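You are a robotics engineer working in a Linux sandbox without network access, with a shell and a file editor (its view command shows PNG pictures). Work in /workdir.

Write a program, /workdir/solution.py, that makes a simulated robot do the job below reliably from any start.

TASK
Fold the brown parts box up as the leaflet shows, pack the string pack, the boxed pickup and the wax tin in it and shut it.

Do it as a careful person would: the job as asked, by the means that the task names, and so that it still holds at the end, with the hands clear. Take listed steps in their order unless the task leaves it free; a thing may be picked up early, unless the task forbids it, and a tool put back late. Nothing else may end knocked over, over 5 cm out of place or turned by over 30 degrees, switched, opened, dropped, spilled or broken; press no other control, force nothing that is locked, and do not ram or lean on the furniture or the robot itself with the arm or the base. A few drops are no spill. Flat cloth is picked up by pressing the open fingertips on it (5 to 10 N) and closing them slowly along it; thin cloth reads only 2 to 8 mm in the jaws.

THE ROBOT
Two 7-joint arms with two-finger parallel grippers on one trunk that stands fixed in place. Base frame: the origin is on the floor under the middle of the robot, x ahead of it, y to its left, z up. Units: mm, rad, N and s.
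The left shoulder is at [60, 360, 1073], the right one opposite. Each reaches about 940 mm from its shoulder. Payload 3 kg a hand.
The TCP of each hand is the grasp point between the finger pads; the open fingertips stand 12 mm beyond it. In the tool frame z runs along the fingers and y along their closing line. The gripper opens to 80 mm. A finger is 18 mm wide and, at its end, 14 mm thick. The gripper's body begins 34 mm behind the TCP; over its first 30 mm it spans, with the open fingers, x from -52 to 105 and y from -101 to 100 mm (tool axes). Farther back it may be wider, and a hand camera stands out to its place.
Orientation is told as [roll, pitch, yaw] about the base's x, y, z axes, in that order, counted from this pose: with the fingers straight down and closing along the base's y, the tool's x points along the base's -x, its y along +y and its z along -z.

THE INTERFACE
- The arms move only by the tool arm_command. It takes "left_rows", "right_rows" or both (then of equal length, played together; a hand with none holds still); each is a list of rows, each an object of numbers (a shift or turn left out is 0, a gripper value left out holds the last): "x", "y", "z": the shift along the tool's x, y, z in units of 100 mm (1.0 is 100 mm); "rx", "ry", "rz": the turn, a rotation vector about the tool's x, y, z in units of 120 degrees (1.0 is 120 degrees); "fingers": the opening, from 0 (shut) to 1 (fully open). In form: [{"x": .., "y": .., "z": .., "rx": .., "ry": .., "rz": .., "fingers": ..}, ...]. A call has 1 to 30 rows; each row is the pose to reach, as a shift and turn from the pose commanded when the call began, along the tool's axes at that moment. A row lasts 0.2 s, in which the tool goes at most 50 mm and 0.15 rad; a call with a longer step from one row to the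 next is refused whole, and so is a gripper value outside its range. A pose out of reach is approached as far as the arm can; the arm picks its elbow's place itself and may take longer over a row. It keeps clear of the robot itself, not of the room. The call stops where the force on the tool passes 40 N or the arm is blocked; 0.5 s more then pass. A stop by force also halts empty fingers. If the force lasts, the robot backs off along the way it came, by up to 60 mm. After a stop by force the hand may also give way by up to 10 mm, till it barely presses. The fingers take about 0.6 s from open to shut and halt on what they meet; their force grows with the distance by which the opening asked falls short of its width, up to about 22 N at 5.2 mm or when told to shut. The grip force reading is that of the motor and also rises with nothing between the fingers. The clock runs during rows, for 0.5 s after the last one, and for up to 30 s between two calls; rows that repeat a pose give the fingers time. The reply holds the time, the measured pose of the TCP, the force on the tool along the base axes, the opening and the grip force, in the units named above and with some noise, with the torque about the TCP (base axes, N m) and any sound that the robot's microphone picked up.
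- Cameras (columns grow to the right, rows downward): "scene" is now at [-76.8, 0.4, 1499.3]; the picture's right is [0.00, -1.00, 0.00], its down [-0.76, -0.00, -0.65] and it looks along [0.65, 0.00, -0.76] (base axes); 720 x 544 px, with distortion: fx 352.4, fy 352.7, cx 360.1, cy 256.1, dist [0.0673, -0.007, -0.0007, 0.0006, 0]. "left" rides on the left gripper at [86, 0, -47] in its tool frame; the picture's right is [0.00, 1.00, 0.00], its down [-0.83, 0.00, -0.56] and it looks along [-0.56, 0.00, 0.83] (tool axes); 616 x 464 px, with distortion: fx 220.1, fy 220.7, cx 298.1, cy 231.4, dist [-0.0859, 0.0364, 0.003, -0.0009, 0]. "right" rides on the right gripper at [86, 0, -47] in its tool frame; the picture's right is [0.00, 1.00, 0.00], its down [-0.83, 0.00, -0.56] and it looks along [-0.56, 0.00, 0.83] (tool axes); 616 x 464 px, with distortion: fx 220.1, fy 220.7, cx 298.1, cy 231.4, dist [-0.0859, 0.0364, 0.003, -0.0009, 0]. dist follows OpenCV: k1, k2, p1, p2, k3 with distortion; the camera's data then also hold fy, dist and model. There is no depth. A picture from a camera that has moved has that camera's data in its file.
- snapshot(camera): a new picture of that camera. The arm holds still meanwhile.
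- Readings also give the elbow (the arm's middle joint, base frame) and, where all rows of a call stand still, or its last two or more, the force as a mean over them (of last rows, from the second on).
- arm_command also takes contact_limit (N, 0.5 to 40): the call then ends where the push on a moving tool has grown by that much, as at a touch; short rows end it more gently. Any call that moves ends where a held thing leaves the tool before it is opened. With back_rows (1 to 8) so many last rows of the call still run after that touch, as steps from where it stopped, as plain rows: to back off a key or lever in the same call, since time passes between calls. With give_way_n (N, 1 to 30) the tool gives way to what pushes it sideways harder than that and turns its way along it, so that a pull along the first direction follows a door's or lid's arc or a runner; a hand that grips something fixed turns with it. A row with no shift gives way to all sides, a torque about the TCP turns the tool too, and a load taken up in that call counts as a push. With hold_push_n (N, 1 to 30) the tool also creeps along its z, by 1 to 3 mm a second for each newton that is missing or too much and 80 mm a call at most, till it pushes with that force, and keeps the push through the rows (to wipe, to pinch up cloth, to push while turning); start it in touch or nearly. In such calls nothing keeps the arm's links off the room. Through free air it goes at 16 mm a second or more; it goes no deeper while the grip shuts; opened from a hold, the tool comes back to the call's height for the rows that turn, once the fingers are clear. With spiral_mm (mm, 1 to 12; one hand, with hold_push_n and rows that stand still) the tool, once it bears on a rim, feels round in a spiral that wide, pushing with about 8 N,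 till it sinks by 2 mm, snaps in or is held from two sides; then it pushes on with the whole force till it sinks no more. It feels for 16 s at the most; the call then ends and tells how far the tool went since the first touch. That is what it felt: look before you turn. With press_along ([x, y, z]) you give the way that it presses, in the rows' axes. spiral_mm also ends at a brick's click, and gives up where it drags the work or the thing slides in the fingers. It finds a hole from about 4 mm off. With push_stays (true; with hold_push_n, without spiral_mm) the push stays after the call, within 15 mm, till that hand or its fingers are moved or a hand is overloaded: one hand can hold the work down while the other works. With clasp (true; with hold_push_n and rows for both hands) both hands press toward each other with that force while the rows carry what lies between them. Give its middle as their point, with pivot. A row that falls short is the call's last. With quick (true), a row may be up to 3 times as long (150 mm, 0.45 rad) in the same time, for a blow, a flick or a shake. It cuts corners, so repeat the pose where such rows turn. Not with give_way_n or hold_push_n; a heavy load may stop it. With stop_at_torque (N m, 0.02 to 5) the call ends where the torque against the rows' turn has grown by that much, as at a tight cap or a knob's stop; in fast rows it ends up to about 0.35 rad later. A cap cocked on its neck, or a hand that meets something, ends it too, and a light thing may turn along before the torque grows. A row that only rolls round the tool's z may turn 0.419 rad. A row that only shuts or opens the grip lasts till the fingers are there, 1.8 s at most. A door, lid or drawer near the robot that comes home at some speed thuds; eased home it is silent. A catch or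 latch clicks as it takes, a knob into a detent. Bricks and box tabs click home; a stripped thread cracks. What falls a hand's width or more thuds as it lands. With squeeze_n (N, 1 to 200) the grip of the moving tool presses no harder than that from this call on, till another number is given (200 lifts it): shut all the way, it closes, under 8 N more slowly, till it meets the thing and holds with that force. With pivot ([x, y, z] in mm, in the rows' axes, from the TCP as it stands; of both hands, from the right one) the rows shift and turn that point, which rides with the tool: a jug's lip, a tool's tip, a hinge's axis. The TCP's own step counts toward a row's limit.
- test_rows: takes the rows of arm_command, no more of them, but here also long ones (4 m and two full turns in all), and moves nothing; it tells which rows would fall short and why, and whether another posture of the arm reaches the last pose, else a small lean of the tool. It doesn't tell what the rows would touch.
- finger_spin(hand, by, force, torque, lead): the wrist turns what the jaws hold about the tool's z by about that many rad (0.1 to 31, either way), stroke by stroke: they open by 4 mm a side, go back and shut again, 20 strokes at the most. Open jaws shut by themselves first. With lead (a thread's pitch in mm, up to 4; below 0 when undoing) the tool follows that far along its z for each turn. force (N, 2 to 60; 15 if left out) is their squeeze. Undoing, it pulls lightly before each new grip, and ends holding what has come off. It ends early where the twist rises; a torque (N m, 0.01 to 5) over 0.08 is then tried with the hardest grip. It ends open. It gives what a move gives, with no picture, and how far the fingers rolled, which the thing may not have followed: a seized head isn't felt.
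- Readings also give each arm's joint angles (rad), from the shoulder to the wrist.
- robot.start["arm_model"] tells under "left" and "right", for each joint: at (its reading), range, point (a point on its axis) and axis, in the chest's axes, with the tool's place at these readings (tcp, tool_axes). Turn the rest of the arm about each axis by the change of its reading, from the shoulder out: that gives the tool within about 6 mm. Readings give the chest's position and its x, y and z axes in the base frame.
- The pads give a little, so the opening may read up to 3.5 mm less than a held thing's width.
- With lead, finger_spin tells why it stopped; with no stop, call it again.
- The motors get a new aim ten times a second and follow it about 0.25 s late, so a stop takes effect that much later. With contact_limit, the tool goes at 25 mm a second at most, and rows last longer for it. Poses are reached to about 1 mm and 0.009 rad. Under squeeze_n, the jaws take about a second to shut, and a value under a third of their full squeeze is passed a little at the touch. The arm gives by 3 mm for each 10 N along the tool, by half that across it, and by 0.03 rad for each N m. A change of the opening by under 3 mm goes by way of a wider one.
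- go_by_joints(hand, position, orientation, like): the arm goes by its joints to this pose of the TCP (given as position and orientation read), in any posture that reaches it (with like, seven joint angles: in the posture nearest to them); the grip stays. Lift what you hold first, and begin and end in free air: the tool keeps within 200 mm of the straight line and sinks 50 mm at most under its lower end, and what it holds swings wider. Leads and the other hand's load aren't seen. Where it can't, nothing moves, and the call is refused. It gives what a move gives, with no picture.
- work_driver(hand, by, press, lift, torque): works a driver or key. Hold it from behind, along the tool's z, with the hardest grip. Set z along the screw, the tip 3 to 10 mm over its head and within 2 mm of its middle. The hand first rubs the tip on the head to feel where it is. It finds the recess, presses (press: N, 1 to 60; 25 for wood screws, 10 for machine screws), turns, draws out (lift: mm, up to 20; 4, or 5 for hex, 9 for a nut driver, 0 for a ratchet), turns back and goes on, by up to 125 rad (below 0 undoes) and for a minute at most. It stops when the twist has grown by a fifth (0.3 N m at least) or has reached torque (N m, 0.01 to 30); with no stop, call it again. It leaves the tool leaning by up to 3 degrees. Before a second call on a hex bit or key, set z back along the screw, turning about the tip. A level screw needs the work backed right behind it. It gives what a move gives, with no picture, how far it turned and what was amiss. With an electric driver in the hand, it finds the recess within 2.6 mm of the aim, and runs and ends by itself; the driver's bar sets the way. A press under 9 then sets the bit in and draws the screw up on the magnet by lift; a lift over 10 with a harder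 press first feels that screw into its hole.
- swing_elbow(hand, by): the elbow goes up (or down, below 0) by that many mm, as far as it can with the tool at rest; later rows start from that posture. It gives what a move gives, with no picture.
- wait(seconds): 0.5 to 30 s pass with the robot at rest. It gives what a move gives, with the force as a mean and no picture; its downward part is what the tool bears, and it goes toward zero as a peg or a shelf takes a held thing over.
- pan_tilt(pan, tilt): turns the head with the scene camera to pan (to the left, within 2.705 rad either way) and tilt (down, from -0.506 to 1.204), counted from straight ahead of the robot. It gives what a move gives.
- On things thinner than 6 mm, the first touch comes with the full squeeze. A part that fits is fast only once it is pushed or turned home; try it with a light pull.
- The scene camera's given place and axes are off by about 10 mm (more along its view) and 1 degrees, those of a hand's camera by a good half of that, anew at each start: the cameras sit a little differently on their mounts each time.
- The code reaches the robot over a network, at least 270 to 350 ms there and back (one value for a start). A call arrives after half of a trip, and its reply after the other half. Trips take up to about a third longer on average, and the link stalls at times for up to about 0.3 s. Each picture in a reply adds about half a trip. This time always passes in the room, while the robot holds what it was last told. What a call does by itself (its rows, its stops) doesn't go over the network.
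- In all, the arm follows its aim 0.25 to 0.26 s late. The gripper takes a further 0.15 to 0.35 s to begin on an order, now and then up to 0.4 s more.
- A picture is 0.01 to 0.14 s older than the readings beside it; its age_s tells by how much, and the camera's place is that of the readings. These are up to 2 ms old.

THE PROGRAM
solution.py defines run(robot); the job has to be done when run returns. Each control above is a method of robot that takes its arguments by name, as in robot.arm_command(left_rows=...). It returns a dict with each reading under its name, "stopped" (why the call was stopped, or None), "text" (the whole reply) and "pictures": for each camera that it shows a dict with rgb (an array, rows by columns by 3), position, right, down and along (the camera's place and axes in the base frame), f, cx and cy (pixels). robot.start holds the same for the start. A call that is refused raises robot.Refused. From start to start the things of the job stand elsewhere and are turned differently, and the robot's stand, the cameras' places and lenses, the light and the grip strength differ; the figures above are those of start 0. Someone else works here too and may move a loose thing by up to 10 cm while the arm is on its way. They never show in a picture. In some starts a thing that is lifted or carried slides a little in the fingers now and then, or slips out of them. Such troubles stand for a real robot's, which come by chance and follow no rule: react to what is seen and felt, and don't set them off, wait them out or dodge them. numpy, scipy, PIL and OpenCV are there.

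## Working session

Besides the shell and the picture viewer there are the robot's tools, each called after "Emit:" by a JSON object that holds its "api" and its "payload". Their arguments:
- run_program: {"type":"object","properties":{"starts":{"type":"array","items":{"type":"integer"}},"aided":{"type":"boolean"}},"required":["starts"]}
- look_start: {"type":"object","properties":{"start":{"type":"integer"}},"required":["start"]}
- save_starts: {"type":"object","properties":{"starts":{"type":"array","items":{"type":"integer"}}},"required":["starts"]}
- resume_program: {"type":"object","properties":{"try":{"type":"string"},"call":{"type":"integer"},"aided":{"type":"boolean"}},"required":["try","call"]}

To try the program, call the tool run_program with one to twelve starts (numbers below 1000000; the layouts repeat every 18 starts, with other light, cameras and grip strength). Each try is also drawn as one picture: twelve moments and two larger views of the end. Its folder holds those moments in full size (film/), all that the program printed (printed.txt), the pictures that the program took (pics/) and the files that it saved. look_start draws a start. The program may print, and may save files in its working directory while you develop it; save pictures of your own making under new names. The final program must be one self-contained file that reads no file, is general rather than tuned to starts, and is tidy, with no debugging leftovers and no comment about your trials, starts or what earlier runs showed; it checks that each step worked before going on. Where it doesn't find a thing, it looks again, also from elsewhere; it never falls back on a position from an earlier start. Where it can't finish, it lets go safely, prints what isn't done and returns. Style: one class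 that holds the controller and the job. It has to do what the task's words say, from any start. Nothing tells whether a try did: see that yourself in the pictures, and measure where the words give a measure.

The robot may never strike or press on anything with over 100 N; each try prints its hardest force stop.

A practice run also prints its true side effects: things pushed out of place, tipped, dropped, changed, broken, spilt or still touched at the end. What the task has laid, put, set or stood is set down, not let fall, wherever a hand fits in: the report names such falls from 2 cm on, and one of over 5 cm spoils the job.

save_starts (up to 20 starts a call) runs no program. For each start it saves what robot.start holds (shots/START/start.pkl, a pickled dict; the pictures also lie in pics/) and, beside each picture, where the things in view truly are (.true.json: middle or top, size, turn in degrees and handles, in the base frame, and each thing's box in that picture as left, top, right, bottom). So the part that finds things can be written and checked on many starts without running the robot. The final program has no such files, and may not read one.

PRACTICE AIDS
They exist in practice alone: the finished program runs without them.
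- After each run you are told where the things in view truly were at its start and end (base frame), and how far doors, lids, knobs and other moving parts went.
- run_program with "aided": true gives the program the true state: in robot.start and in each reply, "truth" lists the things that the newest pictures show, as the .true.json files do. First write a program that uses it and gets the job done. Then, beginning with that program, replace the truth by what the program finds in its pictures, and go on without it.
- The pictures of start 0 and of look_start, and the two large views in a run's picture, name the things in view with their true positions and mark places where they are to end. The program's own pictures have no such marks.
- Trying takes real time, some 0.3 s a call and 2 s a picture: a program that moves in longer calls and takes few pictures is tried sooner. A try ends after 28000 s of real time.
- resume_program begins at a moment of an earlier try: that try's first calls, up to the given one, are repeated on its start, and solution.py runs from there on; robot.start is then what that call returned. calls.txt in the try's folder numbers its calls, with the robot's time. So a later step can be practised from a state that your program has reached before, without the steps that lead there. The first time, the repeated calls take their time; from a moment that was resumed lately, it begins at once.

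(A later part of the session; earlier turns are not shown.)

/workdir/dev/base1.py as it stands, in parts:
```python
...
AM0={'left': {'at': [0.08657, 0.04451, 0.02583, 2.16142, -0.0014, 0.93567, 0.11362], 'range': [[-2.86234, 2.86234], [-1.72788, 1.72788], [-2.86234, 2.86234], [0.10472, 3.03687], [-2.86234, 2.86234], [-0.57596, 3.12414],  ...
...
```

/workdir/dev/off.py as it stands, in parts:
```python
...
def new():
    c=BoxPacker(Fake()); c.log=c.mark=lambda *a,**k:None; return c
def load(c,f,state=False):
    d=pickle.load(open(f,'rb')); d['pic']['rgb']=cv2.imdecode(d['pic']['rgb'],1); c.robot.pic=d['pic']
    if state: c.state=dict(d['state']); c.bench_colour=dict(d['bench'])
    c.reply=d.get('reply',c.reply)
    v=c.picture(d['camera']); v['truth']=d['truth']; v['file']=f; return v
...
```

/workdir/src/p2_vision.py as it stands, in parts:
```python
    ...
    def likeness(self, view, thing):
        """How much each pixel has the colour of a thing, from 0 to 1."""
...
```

```bash
cd /workdir; sed -n '/== raise_front_wall/,/#330 at/p' runs/048_start1/log.txt | cut -c1-150 | head -36; for s in 7 9 10 11; do echo "--- $s"; sed -n '/roll (20/,/== lock_front/p' runs/048_start$s/log.txt | cut -c1-140 | sed 's/att\[.*//' | head -24; done
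```

```text
#267 == raise_front_wall t=555 real=558 box[0.4 -2.7]y-0.0 Ns=69 Fs=74 NFe=79 NBe=93 FBe=92 F=44 T=4 I=32 B=0 Lid=-0 Nw=0 Fw=0 Fl=0 
#272 look l q=0.92  box[-0.0 -1.0]y0.1 
#281 F R[-0 -81 67] F[-1 -1 0] g40 box[0.9 -1.1]y0.1t2 NFe=89 FFe=88 F=86 T=6 I=38 B=2 
#282 roll (-20, 35) R[0 -71 58] F[1 -1 1] g40 box[0.9 -1.1]y0.1 NFe=100 FFe=97 F=92 T=8 I=43 B=-0 
#283 roll (-10, 35) R[1 -69 54] F[-0 -1 6] g41 box[0.9 -1.1]y0.1 Ns=71 NFe=102 T=10 I=52 
#284 roll (0, 30) R[1 -68 53] F[-2 -1 9] g41 box[0.9 -1.1]y0.1 NFe=105 FFe=100 T=12 I=58 
#285 dither R[1 -68 49] F[1 1 7] g41 box[0.9 -1.1]y0.1 Ns=76 Fs=78 FFe=98 T=14 I=68 
#286 dither R[0 -67 46] F[1 1 5] g41 box[0.9 -1.1]y0.1 Ns=79 NFe=92 FFe=92 F=90 I=80 
#287 dither R[0 -68 44] F[-1 0 4] g41 box[0.9 -1.1]y0.1 Fs=80 NFe=90 FFe=90 T=13 I=88 
#288 dither R[-0 -67 42] F[0 4 4] g41 box[0.9 -1.1]y0.1 F=88 I=93 
#290 roll (20, 20, -80) R[0 -61 42] F[0 1 4] g39 box[0.8 -2.1]y0.1 Ns=81 I=97 
#291 roll (40, 10, -78) R[1 -61 40] F[-1 1 14] g33 box[1.7 -3.2]y0.1 Fs=82 NFe=91 FFe=91 F=91 T=15 I=103 
#292 roll (55, 5, -77) R[1 -62 37] F[-2 0 16] g30 box[1.7 -3.2]y0.1 Ns=83 NFe=90 FFe=90 T=17 I=110 
#293 roll (70, 0, -76) R[1 -63 35] F[-4 1 18] g26 box[1.7 -3.2]y0.1 Fs=84 T=21 I=115 
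#294 roll (80, 0, -75) R[1 -65 33] F[-2 2 19] g22 box[1.7 -3.2]y0.1 Ns=85 T=27 I=119 
#295 roll (90, 0, -74) R[1 -68 33] F[-4 1 21] g16 box[1.7 -3.2]y0.1 Fs=87 T=31 I=125 
#298 palm [2.9 -70.9 9.1] F[-7 -6 27] g16.7/7 F90.3 T48.7 I120.6 tab -57.3 6.0 k0 att[0.1 -0.9 -0.0] box[1.4 -6.2]y0.1
#299 squeeze 200 [3.7 -72.2 8.2] F[-4 -8 24] g8.8/19 F90.5 T58.9 I120.4 tab -65.2 4.2 k0 att[0.1 -0.6 0.2] box[1.7 -3.2]y0.1t1
#300 squeeze 12 [3.9 -71.8 8.0] F[-3 -6 25] g8.9/12 F90.5 T60.5 I118.9 tab -65.2 4.0 k0 att[-0.0 -0.7 0.0] box[2.7 -3.3]y0.1t1
#301 squeeze 8 [3.9 -71.3 8.0] F[1 -4 21] g9.3/9 F90.5 T61.4 I118.1 tab -65.2 3.9 k0 att[-0.1 -0.7 0.0] box[2.7 -3.3]y0.1
#302 squeeze 5 [3.9 -71.1 7.6] F[-0 -4 21] g9.7/6 F90.1 T66.4 I113.0 tab -64.9 3.5 k0 att[-0.1 -0.7 -0.1] box[2.7 -3.3]y0.1
#303 squeeze 3 [4.2 -70.7 6.9] F[0 -2 20] g10.4/4 F90.0 T73.4 I105.4 tab -64.0 2.7 k0 att[0.2 -0.7 -0.2] box[2.7 -3.3]y0.1
#305 open [5.2 -70.2 7.0] F[-9 -3 29] g15.3/4 F89.2 T72.3 I100.3 tab -58.8 3.4 k0 att[0.2 -0.8 -0.4] box[3.6 -4.4]y0.1
#308 palm [6.2 -70.3 7.0] F[-8 -3 28] g14.4/2 F89.3 T71.5 I101.9 tab -59.5 3.4 k0 att[0.1 -0.8 -0.5] box[3.6 -4.4]y0.1
#309 squeeze 200 [6.4 -70.5 7.0] F[-5 -5 27] g13.9/19 F89.4 T71.2 I102.5 tab -59.7 3.3 k0 att[0.1 -0.8 -0.2] box[4.6 -4.5]y0.1
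#310 squeeze 12 [6.7 -70.5 7.4] F[-6 -3 29] g13.9/11 F89.4 T71.1 I102.8 tab -59.9 3.3 k0 att[-0.0 -0.9 -0.4] box[4.6 -4.5]y0.1
#311 squeeze 8 [6.9 -70.6 7.4] F[-7 -5 29] g13.9/9 F89.4 T70.9 I103.1 tab -60.0 3.4 k0 att[0.1 -0.8 -0.3] box[4.6 -4.5]y0.1
#312 squeeze 5 [7.2 -70.4 7.4] F[-3 -4 28] g14.0/5 F89.4 T70.9 I103.1 tab -60.0 3.4 k0 att[0.1 -0.9 -0.5] box[4.6 -4.5]y0.1
#313 squeeze 3 [7.2 -70.1 7.1] F[-3 -3 27] g14.1/3 F89.5 T70.9 I103.1 tab -60.0 3.3 k0 att[0.1 -0.9 -0.5] box[4.6 -4.5]y0.1
#315 open [9.4 -69.6 7.0] F[-7 -3 28] g16.0/4 F89.2 T72.8 I99.3 tab -58.3 3.4 k0 att[0.2 -0.8 -0.1] box[6.7 -3.8]y0.1
#318 palm [9.2 -70.0 7.0] F[-8 -3 27] g15.4/3 F89.2 T72.2 I100.5 tab -58.9 3.4 k0 att[0.1 -0.8 -0.1] box[6.6 -4.8]y0.1
#319 squeeze 200 [9.6 -70.1 7.0] F[-7 -4 29] g14.9/21 F89.2 T72.0 I100.8 tab -58.9 3.4 k0 att[0.1 -0.7 -0.3] box[6.7 -3.8]y0.1
#320 squeeze 12 [9.8 -70.0 7.1] F[-3 -2 26] g14.9/11 F89.3 T71.8 I101.3 tab -59.2 3.4 k0 att[-0.0 -0.7 -0.4] box[6.7 -3.8]y0.1
#321 squeeze 8 [10.1 -70.0 7.1] F[-5 -3 26] g14.8/9 F89.3 T71.7 I101.5 tab -59.3 3.4 k0 att[0.1 -0.7 -0.2] box[7.7 -3.9]y0.1
#322 squeeze 5 [10.3 -69.8 7.1] F[-5 -2 25] g15.1/5 F89.3 T71.7 I101.5 tab -59.3 3.4 k0 att[0.1 -0.8 -0.4] box[7.7 -3.9]y0.1
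#323 squeeze 3 [10.5 -69.7 7.0] F[-4 -3 24] g15.2/2 F89.4 T71.6 I101.5 tab -59.2 3.4 k0 att[0.1 -0.8 -0.3] box[7.7 -3.9]y0.1
--- 7
#298 roll (20, 20, -80) R[1 -63 41] F[0 -0 4] g39 box[0.6 -2.8]y0.3 I=100 
#299 roll (40, 10, -78) R[2 -61 38] F[0 0 12] g32 box[1.5 -3.8]y0.3 Ns=82 Fs=83 FFe=91 F=91 T=17 I=105 
#300 roll (55, 5, -77) R[2 -64 34] F[-1 -0 14] g28 box[1.5 -4.8]y0.3 FFe=90 T=22 I=112 
#301 roll (70, 0, -76) R[2 -67 30] F[1 -3 13] g22 box[1.5 -4.8]y0.3 Ns=85 Fs=86 T=32 I=117 
   !#302 stopped in row 4 (right hand): the held thing left the tool; the commanded pose is now the measured one
#303 roll (80, 0, -75) R[2 -69 26] F[0 -4 9] g15 box[1.5 -3.8]y-0.3 Ns=87 T=43 I=122 
#304 roll (90, 0, -74) R[2 -70 24] F[1 -2 6] g10 box[1.6 -2.8]y-0.3 Fs=87 T=54 
#307 palm [1.3 -70.2 7.9] F[-5 -6 26] g15.5/8 F90.0 T63.4 I108.4 tab -58.5 4.3 k0 
#308 squeeze 200 [1.9 -68.8 7.7] F[-3 -3 27] g9.0/38 F90.1 T67.5 I112.5 tab -65.3 3.3 k0 
#309 squeeze 12 [2.0 -68.7 7.4] F[2 -1 24] g9.3/13 F90.0 T70.3 I109.7 tab -65.2 3.0 k0 
#310 squeeze 8 [1.8 -68.8 6.8] F[-0 -1 22] g9.3/8 F89.9 T75.6 I104.7 tab -65.3 2.4 k0 
   !#311 heard: click, click
#311 squeeze 5 [1.9 -68.7 6.4] F[-1 -1 20] g9.4/4 F89.6 T80.6 I99.8 tab -65.2 1.9 k2 
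#312 squeeze 3 [1.9 -68.7 6.4] F[-1 0 20] g9.4/4 F89.6 T80.8 I99.6 tab -65.2 1.8 k2 
#314 open [2.0 -67.1 5.4] F[-8 -4 29] g14.7/0 F90.6 T88.2 I92.0 tab -65.0 0.8 k2 
#319 look r q=0.95 F:90/89 box[0.6 -1.2]y0.0 Ns=89 Fs=89 T=87 I=92 
#327 == lock_front_wall t=682 real=703 box[0.6 -1.2]y0.0 Ns=89 Fs=89 NBe=93 FBe=92 F=89 T=87 B=-0 Lid=-0 Nw=0 Fw=0 Fl=0 
--- 9
#290 roll (20, 20, -80) R[1 -60 40] F[-0 0 3] g39 box[1.4 -3.4]y0.1 T=12 I=99 
#291 roll (40, 10, -78) R[1 -60 38] F[-2 -1 10] g33 box[1.4 -3.4]y0.1 Fs=82 I=107 
#292 roll (55, 5, -77) R[2 -62 34] F[-4 -1 15] g28 box[2.4 -3.5]y0.1 Ns=84 T=17 I=115 
#293 roll (70, 0, -76) R[2 -65 33] F[-5 -3 16] g23 box[2.4 -3.5]y0.1 Fs=85 T=26 I=117 
#294 roll (80, 0, -75) R[2 -68 32] F[-5 -5 22] g16 box[2.4 -3.5]y0.1 Ns=87 Fs=87 F=90 T=34 I=124 
#295 roll (90, 0, -74) R[2 -70 33] F[-6 -4 25] g12 box[2.4 -3.5]y0.1 T=44 
#298 palm [3.6 -69.3 8.2] F[-7 -6 27] g15.3/6 F90.2 T57.6 I114.3 tab -58.9 4.8 k0 
#299 squeeze 200 [4.2 -68.3 7.8] F[-3 -3 24] g9.0/44 F90.4 T62.0 I117.6 tab -65.2 3.9 k0 
#300 squeeze 12 [4.4 -68.2 7.7] F[-1 -0 23] g9.2/14 F90.4 T62.5 I117.1 tab -65.2 3.8 k0 
#301 squeeze 8 [4.6 -68.2 7.5] F[-0 -2 23] g9.3/10 F90.2 T65.5 I114.3 tab -65.2 3.5 k0 
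#302 squeeze 5 [4.7 -68.3 6.3] F[-3 -2 22] g9.5/6 F89.7 T77.5 I102.8 tab -65.2 2.2 k0 
   !#303 heard: click, click
#303 squeeze 3 [4.8 -68.4 6.0] F[-1 -1 24] g9.7/6 F89.6 T80.4 I100.0 tab -65.2 1.9 k2 
#305 open [6.3 -66.6 5.1] F[-10 -4 28] g14.4/0 F90.6 T87.8 I92.4 tab -65.0 0.9 k2 
#310 look r q=0.94 F:91/89 box[0.7 0.2]y0.3 Ns=89 Fs=89 T=87 I=92 
#317 == lock_front_wall t=665 real=643 box[0.7 0.2]y0.3 Ns=89 Fs=89 NFe=90 NBe=92 FBe=92 F=89 T=87 B=-0 Lid=0 Nw=0 Fw=0 Fl=0 
--- 10
#290 roll (20, 20, -80) R[0 -61 39] F[-0 1 2] g40 box[0.7 -4.6]y0.2 T=13 
   !#291 stopped in row 5 (right hand): the held thing left the tool; the commanded pose is now the measured one
#292 roll (40, 10, -78) R[2 -62 35] F[-1 0 5] g33 box[2.7 -4.8]y0.2 Ns=83 Fs=83 T=15 I=110 
#293 roll (55, 5, -77) R[2 -63 33] F[-1 -2 9] g28 box[2.7 -4.8]y-0.4 T=19 I=115 
#294 roll (70, 0, -76) R[2 -66 32] F[-2 -5 12] g23 box[2.7 -4.8]y-0.4 Ns=85 Fs=85 T=26 I=118 
#295 roll (80, 0, -75) R[2 -69 30] F[-2 -5 14] g16 box[2.7 -4.8]y-0.4 T=35 I=124 
#296 roll (90, 0, -74) R[2 -70 29] F[-2 -6 13] g12 box[2.8 -3.8]y-0.4 Ns=87 Fs=87 T=47 
#299 palm [2.2 -70.2 8.8] F[-6 -5 28] g14.9/5 F90.2 T54.3 I117.3 tab -58.8 5.2 k0 
#300 squeeze 200 [2.9 -69.2 8.3] F[-1 -3 26] g9.1/41 F90.5 T59.5 I119.9 tab -65.2 4.1 k0 
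#301 squeeze 12 [3.0 -69.1 8.1] F[-1 -1 23] g9.2/14 F90.5 T60.7 I118.8 tab -65.2 4.0 k0 
#302 squeeze 8 [3.1 -69.0 7.9] F[-3 -3 25] g9.3/9 F90.3 T63.5 I116.2 tab -65.3 3.7 k0 
#303 squeeze 5 [3.3 -68.8 7.2] F[-2 -2 22] g9.4/6 F90.0 T70.4 I109.7 tab -65.3 3.0 k0 
#304 squeeze 3 [3.4 -68.8 6.8] F[-0 -1 20] g9.8/6 F89.8 T75.4 I104.9 tab -65.3 2.5 k0 
   !#306 heard: click, click
#306 open [4.3 -66.9 5.6] F[-10 -1 29] g14.5/0 F90.5 T87.6 I92.9 tab -65.2 0.9 k2 
#311 look r q=0.97 F:90/89 box[0.7 0.1]y0.3 Ns=89 Fs=89 T=86 I=93 
#318 == lock_front_wall t=674 real=688 box[0.7 0.1]y0.3 Ns=89 Fs=89 NFe=90 NBe=93 FBe=92 F=89 T=86 B=-0 Lid=0 Nw=0 Fw=0 Fl=0 
--- 11
#299 roll (20, 20, -80) R[0 -61 41] F[-0 -0 3] g39 box[-0.2 -1.3]y0.1 I=98 
#300 roll (40, 10, -78) R[1 -61 37] F[-0 2 6] g33 box[0.4 -3.5]y0.1 Ns=83 Fs=82 T=15 I=109 
#301 roll (55, 5, -77) R[1 -62 34] F[-3 -3 14] g27 box[0.4 -3.5]y0.6 Fs=84 T=19 I=115 
#302 roll (70, 0, -76) R[1 -65 31] F[-2 -4 15] g21 box[0.4 -3.5]y0.6 Ns=86 Fs=86 F=90 T=30 I=118 
#303 roll (80, 0, -75) R[1 -67 27] F[-0 -3 11] g15 box[0.8 -1.5]y0.1 T=42 I=123 
#304 roll (90, 0, -74) R[1 -69 25] F[1 -1 6] g10 box[1.0 -0.5]y0.1 Ns=88 Fs=88 T=55 
#307 palm [0.7 -69.1 7.4] F[-7 -2 26] g15.7/13 F90.0 T71.6 I100.0 tab -57.9 3.4 k0 
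   !#308 stopped in row 1 (right hand): the force on the tool passed its limit at 40 N (the readings are from after the stop); the commanded
TROUBLE RuntimeError('stopped in row 1 (right hand): the force on the tool passed its limit at 40 N (the readings are from after ['lock_fron
#308 at L[-0 171 13] F[-1 1 -0] g80 R[1 -70 7] F[0 -1 1] g9 box[0.8 -1.5]y0.1 Ns=88 Fs=88 NFe=90 FFe=90 F=90 T=72 I=108 B=-0 Lid=0 Nw=0 Fw=0
#321 look l q=0.99 F:90/90 T:38/70 I:43/109 B:1/0 Lid:-1/0 Fl:-0/0 Ns:97/88 NFe:81/90 NBe:92/93 Nw:0/0 Fs:88/88 FFe:84/90 FBe:91/92 Fw:-1/0 
#329 look r q=0.89  box[2.7 0.9]y0.6 
   !#335 heard: click, click
#335 palm [1.2 -66.1 5.6] F[-7 -2 26] g14.0/0 F90.5 T86.9 I93.6 tab -65.2 1.0 k2 
#336 squeeze 200 [2.1 -65.9 5.4] F[-4 -1 23] g9.0/39 F89.9 T88.4 I92.2 tab -65.3 0.9 k2 
#337 squeeze 12 [2.3 -65.8 5.4] F[-3 -0 23] g9.4/13 F90.0 T88.6 I92.0 tab -65.3 0.9 k2 
#338 squeeze 8 [2.5 -65.8 5.4] F[-4 -2 27] g9.4/8 F89.8 T88.7 I91.9 tab -65.3 0.9 k2 
#339 squeeze 5 [2.5 -65.8 5.4] F[-2 -1 25] g9.4/8 F89.8 T88.8 I91.8 tab -65.3 0.9 k2 
#340 squeeze 3 [2.6 -65.7 5.4] F[-3 -0 24] g9.5/4 F89.9 T88.8 I91.7 tab -65.2 0.9 k2 
#342 open [3.5 -63.8 5.4] F[-9 -2 29] g14.2/0 F90.5 T88.5 I91.8 tab -65.1 0.8 k2 
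#346 look r q=0.91 F:100/89 box[0.4 0.7]y-0.0 T=87 I=92 
#351 == lock_front_wall t=766 real=736 box[0.4 0.7]y-0.0 Ns=89 Fs=89 NBe=92 FBe=92 T=87 B=-0 Lid=0 Nw=0 Fw=0 Fl=0 
```

```bash
cd /workdir; ls runs/048_start6/film; sed -n '/== square_up/,/#121 at/p' runs/048_start6/log.txt | cut -c1-250; sed -n '/== square_up/,/== fold_far/p' runs/046_start6/log.txt | cut -c1-150; sed -n 107,123p runs/048_start6/calls.txt | tr '\n' ';'; grep -h '!#123' runs/048_start6/log.txt; grep -h '!#656' runs/048_start11/log.txt;  cat > /tmp/a.py <<'EOF'
import pickle,glob,numpy as np
np.set_printoptions(precision=2,suppress=True)
for r in ('048_start6','046_start6','048_start7','048_start11'):
  for f in sorted(glob.glob(f'runs/{r}/v1[01]*.pkl'))[-2:]+sorted(glob.glob(f'runs/{r}/v*.pkl'))[-1:]:
    d=pickle.load(open(f,'rb'))['reply']
    print(f,*[np.array(d[k]) for k in ('left_joint angles','left_elbow','right_joint angles')])
exec([l for l in open('dev/base1.py') if l.startswith('AM0=')][0]); 
for k in ('range','axis','point','at'): print(k,np.array(AM0['left'][k]).round(2).tolist())
print(AM0['right']['range'],AM0['left']['tcp'])
EOF
python3 /tmp/a.py
```

```text
00_0s.png
01_13s.png
02_32s.png
03_51s.png
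04_67s.png
05_82s.png
06_105s.png
07_123s.png
08_146s.png
09_165s.png
10_196s.png
11_227s.png
#107 == square_up t=191 real=160 box[0.2 1.1]y0.5 Ns=78 Fs=1 NFe=-1 NBe=-1 FBe=0 T=-0 I=-0 B=-0 Lid=0 Nw=0 Fw=0 Fl=0 
#112 look r q=0.97  box[0.2 1.6]y0.4 
#119 look l q=0.99 Fs:1/1 box[0.3 0.7]y0.4 
TROUBLE RuntimeError('something is in the way') ['fold_far_side:709', 'fold_flat_panel:689', 'lift_edge:652', 'move_exactly:274']
#121 at L[144 -24 3] F[0 1 -0] g0 R[-41 -21 4] F[-4 -2 25] g0 box[0.3 0.7]y0.4 Ns=78 Fs=1 NFe=-1 FFe=-0 NBe=-1 FBe=0 F=0 T=-0 I=-0 B=0 Lid=-0 
#107 == square_up t=190 real=117 box[-0.6 1.1]y0.2 Ns=77 Fs=1 NFe=-1 NBe=-1 FBe=0 T=-0 I=-0 B=-0 Lid=0 Nw=0 Fw=0 Fl=0 
#113 look r q=0.98  box[-0.6 1.0]y0.0 
#120 look l q=0.97 Fs:1/1 box[-0.3 1.4]y-0.1 
#125 push L[139 -28 5] F[11 -2 1] g0 box[-0.3 1.4]y-0.1 
#126 arc L[98 -28 50] F[3 1 4] g0 box[-0.3 1.4]y-0.1 Fs=81 
#130 look l q=0.80 Fs:37/39 box[0.3 1.3]y-0.1 Fs=39 
#135 fold L[63 22 27] F[10 0 1] g0 box[-0.6 2.3]y1.0 Fs=139 FFe=-10 FBe=-10 
#137 fold L[63 22 26] F[9 -1 4] g0 box[-0.6 2.3]y1.0 
#141 look l q=0.96 Fs:83/79 box[-0.7 0.6]y-0.2 Fs=79 FFe=-1 FBe=-1 
#149 == fold_far_side t=271 real=175 box[-1.8 -0.3]y-0.2 Ns=77 Fs=79 NFe=-1 NBe=-1 FBe=-1 T=-0 I=-0 B=0 Lid=-0 Nw=0 Fw=0 Fl=0 
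107 190.6 s wait;108 191.6 s arm_command;109 195.5 s arm_command;110 198.1 s arm_command;111 201.7 s arm_command;112 202.0 s snapshot;113 203.5 s arm_command;114 207.1 s arm_command;115 208.3 s arm_command;116 210.4 s arm_command;117 212.6 s arm_command;118 216.2 s arm_command;119 216.5 s snapshot;120 218.0 s arm_command;121 220.6 s arm_command;122 222.0 s arm_command;123 223.3 s arm_command;   !#123 right hand out of reach, approached as far as the arm can: row 2 (row 2: the arm would meet the other arm; short by 15.0 mm and 0.0 rad)
   !#656 left hand out of reach, approached as far as the arm can: row 1 (row 1: joint 5, 6 at its end (1 is at the shoulder); short by 31.0 mm and 0.0 rad)
runs/048_start6/v112.pkl [-0.22 -0.25  0.12  2.71  0.04  0.7  -3.22] [  63.1  353.5 1399.4] [0.16 0.26 0.6  2.5  0.41 0.25 0.29]
runs/048_start6/v119.pkl [ 0.22  0.59  0.34  1.91 -0.01  0.57 -2.57] [ 288.7  281.6 1290.9] [0.28 0.58 0.47 2.42 0.33 0.01 0.26]
runs/048_start6/v119.pkl [ 0.22  0.59  0.34  1.91 -0.01  0.57 -2.57] [ 288.7  281.6 1290.9] [0.28 0.58 0.47 2.42 0.33 0.01 0.26]
runs/046_start6/v103.pkl [-0.63 -0.3   0.55  2.7   0.23  0.72 -0.26] [  63.5  310.  1395.1] [ 0.19  0.31  0.57  2.2  -0.26  0.7  -0.7 ]
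runs/046_start6/v113.pkl [-0.44 -0.29  0.36  2.71  0.15  0.71 -3.28] [  58.7  326.7 1400. ] [0.21 0.25 0.56 2.49 0.44 0.26 0.26]
runs/046_start6/v274.pkl [-0.14  0.03  0.56  2.74  0.28  0.27 -1.32] [ 145.3  329.2 1388. ] [-0.67 -0.33  0.6   2.71  0.27  0.72 -0.4 ]
runs/048_start7/v105.pkl [-0.49 -0.29  0.41  2.72  0.18  0.71  0.04] [  59.6  324.1 1399. ] [ 0.23  0.25  0.58  2.29 -0.22  0.66 -0.61]
runs/048_start7/v117.pkl [-0.39 -0.29  0.3   2.71  0.13  0.71 -3.34] [  56.1  330.9 1395.7] [0.45 0.19 0.43 2.56 0.62 0.22 0.26]
runs/048_start7/v632.pkl [-0.07  0.43  0.78  2.44  1.8   0.07 -1.09] [ 244.7  314.2 1335.8] [ 0.49  0.17  0.1   2.57  0.08  0.38 -1.11]
runs/048_start11/v108.pkl [-0.58 -0.29  0.5   2.7   0.21  0.72 -0.46] [  64.   314.5 1393.2] [ 0.24  0.28  0.53  2.23 -0.23  0.68 -0.78]
runs/048_start11/v644.pkl [-0.05  0.49  0.75  2.32  1.99 -0.01 -1.19] [ 266.3  314.7 1323.7] [ 0.43  0.26  0.1   2.42  0.05  0.45 -1.29]
range [[-2.86, 2.86], [-1.73, 1.73], [-2.86, 2.86], [0.1, 3.04], [-2.86, 2.86], [-0.58, 3.12], [-3.65, 2.08]]
axis [[0.0, 0.0, -1.0], [0.09, 1.0, 0.0], [-0.04, 0.0, -1.0], [0.11, 0.99, -0.0], [-0.8, 0.09, 0.59], [0.11, 0.99, 0.0], [0.0, 0.0, 1.0]]
point [[60.0, 360.0, 0.0], [60.0, 360.0, 0.0], [74.0, 358.8, 315.7], [155.9, 349.5, 312.0], [511.7, 309.2, 150.6], [511.7, 309.2, 150.6], [599.1, 299.3, 43.6]]
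at [0.09, 0.04, 0.03, 2.16, -0.0, 0.94, 0.11]
[[-2.86234, 2.86234], [-1.72788, 1.72788], [-2.86234, 2.86234], [0.10472, 3.03687], [-2.86234, 2.86234], [-0.57596, 3.12414], [-3.64774, 2.07694]] [599.1, 299.3, -56.4]
```

View /workdir/runs/048_start6/film.png

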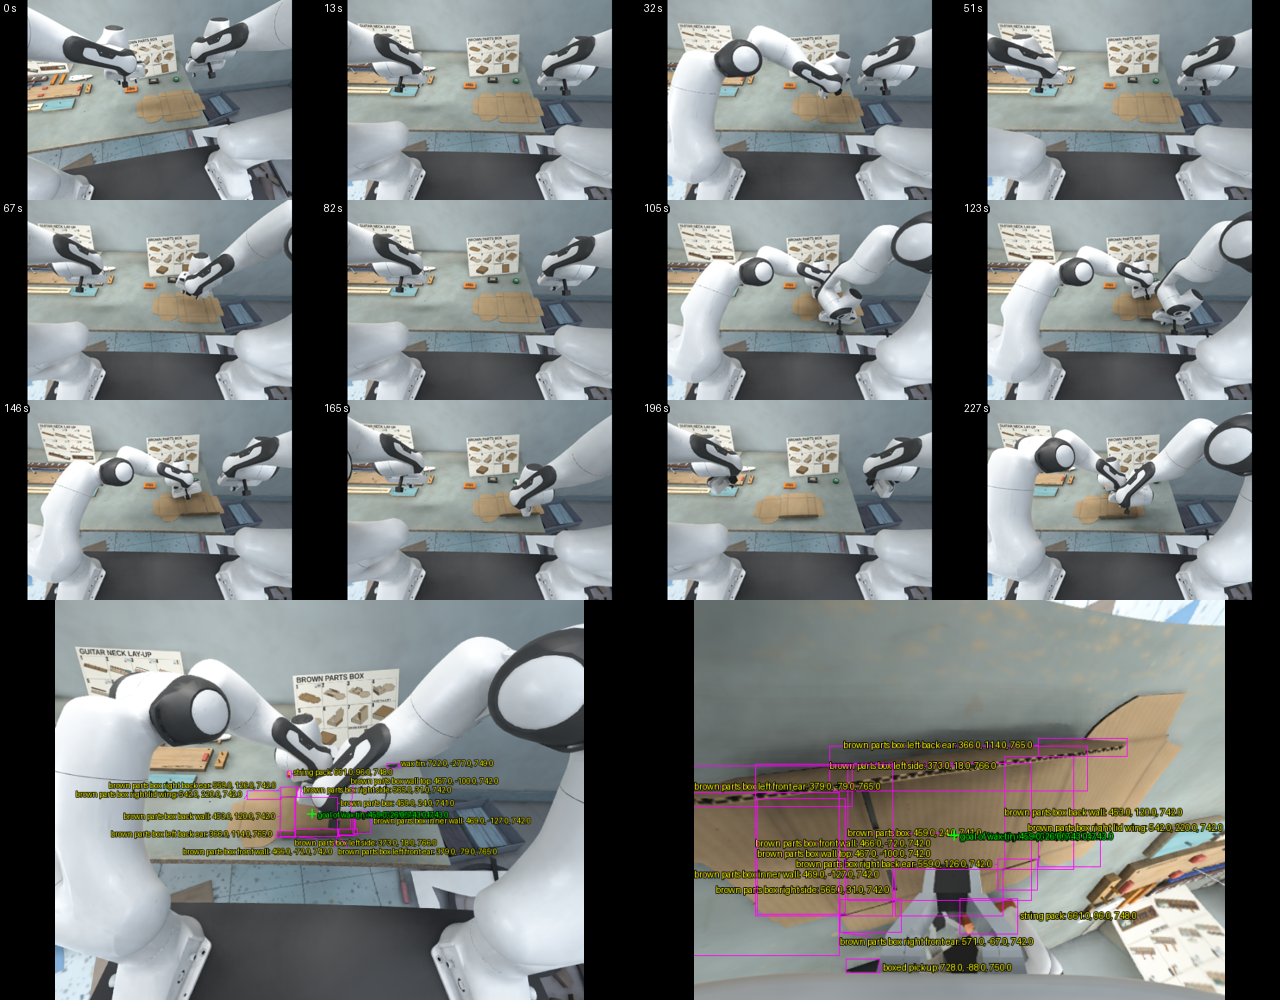

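```bash
cd /workdir; for s in 9 10 11; do echo "--- $s"; sed -n '/== raise_back_wall/,$p' runs/048_start$s/log.txt | grep -v ' at L' | sed 's/ box\[.*//' | cut -c1-150 | head -$([ $s = 10 ] && echo 62 || echo 30); done
```

```text
--- 9
#455 == raise_back_wall t=949 real=909
#456 spot string pack 0.84 0.95 true[258 -10 -1] err[-0.6 1.0 -0.7] y-1
#457 spot boxed pickup 0.64 0.80 true[243 -135 -1] err[0.3 0.5 -0.7] y-1
#458 spot wax tin 0.80 0.98 true[99 -304 -1] err[1.5 1.3 -0.7]
#459 spot string pack 0.84 0.94 true[258 -10 -1] err[-0.7 1.1 -0.7] y-0
#459 grip string pack left [258.4 -11.    6. ] [-197.1  -23.     7. ] False
#466 spot string pack 0.85 0.91 true[258 -10 -1] err[1.0 -0.6 -0.7] y0
#468 spot string pack 0.82 0.93 true[258 -10 -1] err[1.1 -0.3 -0.7] y0
#472 gripped 51.8 L[257 -10 6] F[-0 -1 -1] g52
#475 down L[196 70 5] F[0 0 0] g52
#480 spot string pack 0.84 0.95 true[197 70 -1] err[-0.3 0.8 -0.7] y-0
#480 grip string pack left [197.   69.1   6. ] [-17.  -0.  -0.] True
#487 spot string pack 0.89 0.99 true[197 70 -1] err[0.5 -1.2 -0.7] y0
#489 spot string pack 0.89 0.90 true[197 70 -1] err[0.6 -1.1 -0.7] y0
#493 gripped 52.0 L[196 73 8] F[-0 0 1] g52
#496 look l q=0.77 
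#496 in hand 0.92 slid [-0.  -1.1 -0. ] true[-21 7 63] err[0.4 -0.4 0.6] y-0 L[-22 9 71] F[0 -1 0] g52
#500 down L[-19 8 11] F[1 -1 1] g52
#513 look l q=0.96 
#513 spot string pack 0.83 1.00 true[-43 6 2] err[1.2 -1.8 -0.7] y1
#517 == pack_string_pack t=1065 real=999
#518 spot boxed pickup 0.62 0.78 true[244 -134 -1] err[0.3 0.7 -0.7] y-2
#518 grip boxed pickup right [ 243.4 -134.6   13. ] [-106.8  -18.3  -36.3] False
#524 spot boxed pickup 0.53 0.00 true[244 -134 -1] err[-72.7 105.0 -0.7] y39
TROUBLE RuntimeError('the boxed pickup is out of reach') ['pack_boxed_pickup:1137', 'pack:1113', 'take:1013', 'choose_grip:999']
#533 look l q=0.99 F:90/89 T:88/90 I:92/89 B:31/34 Lid:3/-0 Fl:47/49 Ns:90/89 NFe:90/0 NBe:93/91 Nw:91/91 Fs:91/89 FFe:90/0 FBe:91/91 Fw:91/91
#537 spot boxed pickup 0.63 0.75 true[244 -132 -1] err[0.5 0.9 -0.7] y-1
#537 grip boxed pickup right [ 243.8 -133.    13. ] [-106.8  -18.3  -36.3] False
#542 spot boxed pickup 0.53 0.00 true[244 -132 -1] err[-75.8 102.8 -0.7] y34
TROUBLE RuntimeError('the boxed pickup is out of reach') ['pack_boxed_pickup:1137', 'pack:1113', 'take:1013', 'choose_grip:999']
--- 10
#456 == raise_back_wall t=958 real=967
#457 spot string pack 0.82 0.90 true[227 77 -0] err[1.0 0.4 -0.4] y1
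#458 spot boxed pickup 0.63 0.70 true[216 -56 -0] err[0.3 0.3 -0.4] y1
#459 spot wax tin 0.79 0.87 true[159 -237 -0] err[-1.3 1.5 -0.4]
#460 spot string pack 0.82 0.89 true[227 77 -0] err[1.0 0.5 -0.4] y1
#460 grip string pack left [226.3  76.3   7.5] [-81.7  -6.9  -1. ] True
#465 spot string pack 0.89 1.00 true[227 77 -0] err[-0.3 1.3 -0.4] y-0
#467 spot string pack 0.89 1.00 true[227 77 -0] err[-0.7 1.1 -0.4] y-0
#471 gripped 52.7 L[229 75 7] F[0 0 -0] g53
#474 look l q=0.70 
#474 in hand 0.70 slid [0.  0.5 0. ] true[-19 10 68] err[-0.3 2.2 0.8] y-1 tilt7 L[-19 7 74] F[0 -0 -0] g53
#478 down L[-21 6 13] F[-1 1 0] g53
#490 look l q=0.90 
#490 spot string pack 0.78 0.89 true[-43 9 3] err[0.5 0.9 -0.4] y1
#494 == pack_string_pack t=1023 real=1026
#495 spot boxed pickup 0.64 0.73 true[215 -55 -0] err[0.5 0.3 -0.4] y1
#495 grip boxed pickup right [214.7 -55.8   6. ] [197.8 -23.1  -6.4] False
#500 spot boxed pickup 0.52 0.43 true[215 -55 -0] err[-0.2 0.7 -0.4] y0
#502 spot boxed pickup 0.46 0.00 true[215 -55 -0] err[25.8 7.5 -0.4] y11
#504 spot boxed pickup 0.42 0.00 true[215 -55 -0] err[19.3 15.9 -0.4] y51
TROUBLE RuntimeError('the boxed pickup is no longer there') ['pack_boxed_pickup:1137', 'pack:1113', 'take:1011']
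#512 look l q=0.99 F:90/89 T:88/90 I:92/89 B:33/35 Lid:2/-1 Fl:48/50 Ns:90/89 NFe:90/0 NBe:92/92 Nw:92/92 Fs:90/89 FFe:90/0 FBe:90/91 Fw:93/93
#515 spot boxed pickup 0.63 0.71 true[216 -54 -0] err[1.0 0.4 -0.4] y1
#515 grip boxed pickup right [214.6 -54.6   6. ] [197.6 -23.1  -6.4] False
#520 spot boxed pickup 0.54 0.46 true[216 -54 -0] err[0.0 0.7 -0.4] y-0
#522 spot boxed pickup 0.44 0.00 true[216 -54 -0] err[20.8 5.7 -0.4] y6
TROUBLE RuntimeError('the boxed pickup is no longer there') ['pack_boxed_pickup:1137', 'pack:1113', 'take:1011']
#529 look l q=1.00 F:90/89 T:89/90 I:92/89 B:32/35 Lid:2/-1 Fl:48/50 Ns:90/89 NFe:90/0 NBe:92/92 Nw:92/92 Fs:90/89 FFe:90/0 FBe:89/91 Fw:93/93
#532 spot boxed pickup 0.63 0.74 true[215 -54 -0] err[1.3 0.3 -0.4] y1
#532 grip boxed pickup right [213.9 -54.5   6. ] [198.  -23.1  -6.5] False
#537 spot boxed pickup 0.55 0.46 true[215 -54 -0] err[-0.1 0.7 -0.4] y-0
#539 spot boxed pickup 0.48 0.16 true[215 -54 -0] err[24.2 9.0 -0.4] y1
#541 spot boxed pickup 0.43 0.26 true[215 -54 -0] err[-0.5 1.1 -0.4] y0
TROUBLE RuntimeError('the boxed pickup is no longer there') ['pack_boxed_pickup:1137', 'pack:1113', 'take:1011']
#548 look l q=1.00 F:90/89 T:89/90 I:92/89 B:32/35 Lid:3/-1 Fl:48/50 Ns:89/89 NFe:90/0 NBe:92/92 Nw:92/92 Fs:90/89 FFe:90/0 FBe:89/91 Fw:92/93
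#551 spot boxed pickup 0.63 0.73 true[216 -54 -0] err[1.2 0.2 -0.4] y1
#551 grip boxed pickup right [214.7 -54.    6. ] [198.  -23.1  -6.6] False
#556 spot boxed pickup 0.55 0.46 true[216 -54 -0] err[-0.1 0.5 -0.4] y-0
#558 spot boxed pickup 0.49 0.00 true[216 -54 -0] err[7.9 4.5 -0.4] y6
#560 spot boxed pickup 0.45 0.00 true[216 -54 -0] err[23.4 7.7 -0.4] y11
#562 spot boxed pickup 0.47 0.28 true[216 -54 -0] err[-0.1 1.0 -0.4] y0
#566 gripped 45.8 R[217 -55 6] F[0 -0 1] g46
#569 down R[187 -136 6] F[0 0 0] g46
#574 spot boxed pickup 0.69 0.77 true[187 -135 -0] err[2.2 0.7 -0.4] y-2
#574 grip boxed pickup right [ 184.7 -135.6    6. ] [20.8 -7.9 -1.7] False
#581 spot boxed pickup 0.79 0.65 true[187 -135 -0] err[1.3 1.2 -0.4] y0
#583 spot boxed pickup 0.77 0.57 true[187 -135 -0] err[2.0 1.4 -0.4] y-1
#587 gripped 45.5 R[184 -137 6] F[0 0 0] g46
#590 down R[185 -137 6] F[-1 0 -1] g46
#595 spot boxed pickup 0.67 0.71 true[188 -136 -0] err[1.0 0.0 -0.4] y0
#595 grip boxed pickup right [ 186.7 -136.     6. ] [18.8 -7.9 -1.6] False
#600 spot boxed pickup 0.80 0.59 true[188 -136 -0] err[1.7 0.2 -0.4] y-0
#602 spot boxed pickup 0.74 0.45 true[188 -136 -0] err[2.0 0.1 -0.4] y-0
#606 gripped 45.6 R[186 -137 7] F[0 -1 -0] g46
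#609 down R[186 -137 7] F[-0 1 0] g46
TROUBLE RuntimeError('the boxed pickup cannot be gripped squarely') ['pack_boxed_pickup:1137', 'pack:1118']
--- 11
#490 == raise_back_wall t=1053 real=990
#491 spot string pack 0.86 0.95 true[199 109 -0] err[-2.2 1.0 -0.4] y0
#492 spot boxed pickup 0.68 0.68 true[228 -112 -0] err[-0.5 1.4 -0.4] y-0
#493 spot wax tin 0.82 1.00 true[163 -275 -0] err[-2.2 2.3 -0.4]
#494 spot string pack 0.86 0.95 true[199 109 -0] err[-2.3 1.0 -0.4] y0
#494 grip string pack left [201.2 108.3   7.5] [-87.6  -7.   -0.3] True
#499 spot string pack 0.89 1.00 true[199 109 -0] err[-1.1 0.8 -0.4] y1
#501 spot string pack 0.89 0.99 true[199 109 -0] err[-1.2 0.9 -0.4] y1
#505 gripped 52.8 L[200 109 7] F[1 1 1] g53
#508 look l q=0.77 
#508 in hand 0.58 slid [-0.  -1.7 -0. ] true[-21 6 65] err[-1.5 1.1 1.1] y-1 tilt7 L[-20 6 72] F[0 0 -1] g53
#512 down L[-20 7 13] F[-0 1 1] g53
#524 look l q=0.94 
#524 spot string pack 0.87 0.91 true[-41 8 3] err[-0.5 -0.0 -0.4] y1
#529 == pack_string_pack t=1122 real=1039
#530 spot boxed pickup 0.69 0.68 true[227 -112 -0] err[-0.3 1.5 -0.4] y-0
#530 grip boxed pickup right [ 227.3 -113.4    6. ] [-37.   -0.6  -0.8] True
#537 spot boxed pickup 0.69 0.53 true[227 -112 -0] err[-0.1 0.3 -0.4] y-0
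#539 spot boxed pickup 0.49 0.00 true[259 -57 -0] err[-128.0 23.7 -0.4] y-16
TROUBLE RuntimeError('the boxed pickup is out of reach') ['pack_boxed_pickup:1137', 'pack:1113', 'take:1013', 'choose_grip:999']
#547 look l q=0.99 F:89/89 T:88/90 I:92/89 B:32/34 Lid:1/-0 Fl:49/51 Ns:90/89 NFe:90/0 NBe:92/92 Nw:93/91 Fs:89/89 FFe:90/0 FBe:90/91 Fw:93/93
#551 spot boxed pickup 0.70 0.79 true[260 -55 -0] err[-1.4 1.1 -0.4] y-2
#551 grip boxed pickup left [260.9 -56.5   6. ] [-35.3  -0.5  -0.7] True
#556 spot boxed pickup 0.68 0.40 true[260 -55 -0] err[0.2 -0.1 -0.4] y1
#558 spot boxed pickup 0.65 0.40 true[260 -55 -0] err[0.1 -0.3 -0.4] y0
#562 gripped 45.6 L[259 -55 6] F[0 0 1] g46
#565 look l q=0.86 
#565 in hand 0.54 slid [1.8 0.  0. ] true[32 11 67] err[-1.4 -0.8 1.2] y-1 tilt1 L[32 11 72] F[0 -0 -1] g46
#569 down L[28 13 9] F[-0 0 -2] g46
#581 look l q=0.82 
```

```bash
cd /workdir; cat dev/off.py dev/items.py; cat > /tmp/a.py <<'EOF'
from off import *
fs=['048_start9/v524','048_start10/v502','048_start11/v539','048_start11/v558']
rows=[]
for f in fs:
    c,v,d=load(f'runs/{f}.pkl')
    l=c.likeness(v,'boxed pickup')
    rows.append(np.vstack([v['rgb'],np.repeat((l*255).astype(np.uint8)[...,None],3,2)]))
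cv2.imwrite('/tmp/a.png',cv2.resize(np.hstack(rows),None,fx=.7,fy=.7,interpolation=cv2.INTER_AREA)[...,::-1])
EOF
```

```text
import glob,pickle,sys,os
from PIL import Image
W='/workdir/'
exec(''.join(open(f).read() for f in sorted(glob.glob(W+'src/p*.py'))))
np.set_printoptions(precision=1,suppress=True,linewidth=200)
class Fake:
    start=pickle.load(open(W+'shots/0/start.pkl','rb'))
    def snapshot(s,camera): return {'pictures':{camera:s.pic}}
def new():
    c=BoxPacker(Fake()); c.log=c.mark=lambda *a,**k:None; return c
def load(c,f,state=False):
    d=pickle.load(open(f,'rb')); d['pic']['rgb']=cv2.imdecode(d['pic']['rgb'],1); c.robot.pic=d['pic']
    if state: c.state=dict(d['state']); c.bench_colour=dict(d['bench'])
    c.reply=d.get('reply',c.reply)
    v=c.picture(d['camera']); v['truth']=d['truth']; v['file']=f; return v
def draw(c,v,thing='box',z=2,edges=True):
    im=cv2.resize(v['rgb'],None,fx=z,fy=z,interpolation=cv2.INTER_CUBIC)
    P=lambda p:((c.pixels(v,p)+.5)*z-.5)
    for s in c.solids(thing,c.state):
        r=s[1::2]; pts=np.concatenate([np.linspace(a,b,6) for a,b in zip(r,np.roll(r,-1,0))])
        cv2.polylines(im,[(P(pts)*16).astype(np.int32)],True,(0,255,255),1,cv2.LINE_AA,4)
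    if edges:
        m=c.edges(thing,v,4); eye,ax=c.camera(v,c.state)
        for p in P(eye+m['rays']@ax.T): cv2.circle(im,tuple((p*16).astype(int)),16,(255,0,0),-1,cv2.LINE_AA,4)
    return im
def save(ims,n=3,f='/tmp/m.png'):
    ims=[cv2.resize(i,ims[0].shape[1::-1]) for i in ims]
    while len(ims)%n: ims.append(0*ims[0])
    Image.fromarray(np.vstack([np.hstack(ims[i:i+n]) for i in range(0,len(ims),n)])).save(f)
from off import *
import json,time
for i in map(int,sys.argv[1:]):
    c=new(); st=pickle.load(open(W+f'shots/{i}/start.pkl','rb')); c.robot.pic=st['pictures']['scene']; c.reply=st; v=c.picture('scene')
    T={}
    for f in glob.glob(W+f'shots/{i}/**/*.true.json',recursive=True):
        d=json.load(open(f)); d=d if isinstance(d,list) else d.get('things',d)
        for x in d: T[x['name']]=x
    c.state['box','x']=T['brown parts box']['centre'][0]-20; c.state['box','y']=25; c.state['box','yaw']=4
    o=f'{i} '
    for it in ITEMS:
        c.expect(it,c.to_box(vec(650,30,740)),0)
        sc=c.search(it,v,c.frame(it)[0],400,range(0,180,5 if it!='wax tin' else 180)); q=c.fit(it,[v],{},spans=(3,2))
        e=np.linalg.norm(c.frame(it)[0][:2]-T[it]['centre'][:2])
        o+=f"| {sc:.2f} {q:.2f} e{e:.0f} y{wrap(c.state[it,'yaw']-T[it]['yaw'],0,180):.0f} "
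        c.state[it,'x'],c.state[it,'y']=T[it]['centre'][:2]; c.state[it,'yaw']=T[it]['yaw']
        try: h,p,a,l=c.choose_grip(it,HANDS); o+=f'{h[0]} {a[0]:.0f} l{l} z{p[2]:.0f} '
        except RuntimeError: o+='UNREACH '
    print(o)
```

```bash
cd /workdir; cat > /tmp/a.py <<'EOF'
from off import *
fs=['048_start9/v524','048_start10/v502','048_start11/v539','048_start11/v558']
rows=[]
for f in fs:
    c=new(); v=load(c,f'runs/{f}.pkl',True)
    l=c.likeness(v,'boxed pickup')
    rows.append(np.vstack([v['rgb'],np.repeat((l*255).astype(np.uint8)[...,None],3,2)]))
cv2.imwrite('/tmp/a.png',cv2.resize(np.hstack(rows),None,fx=.75,fy=.75,interpolation=cv2.INTER_AREA)[...,::-1])
EOF
dev/py /tmp/a.py
```

```text
Traceback (most recent call last):
  File "/tmp/a.py", line 5, in <module>
    c=new(); v=load(c,f'runs/{f}.pkl',True)
               ~~~~^^^^^^^^^^^^^^^^^^^^^^^^
  File "/workdir/dev/off.py", line 12, in load
    d=pickle.load(open(f,'rb')); d['pic']['rgb']=cv2.imdecode(d['pic']['rgb'],1); c.robot.pic=d['pic']
                  ~~~~^^^^^^^^
FileNotFoundError: [Errno 2] No such file or directory: 'runs/048_start9/v524.pkl'
```

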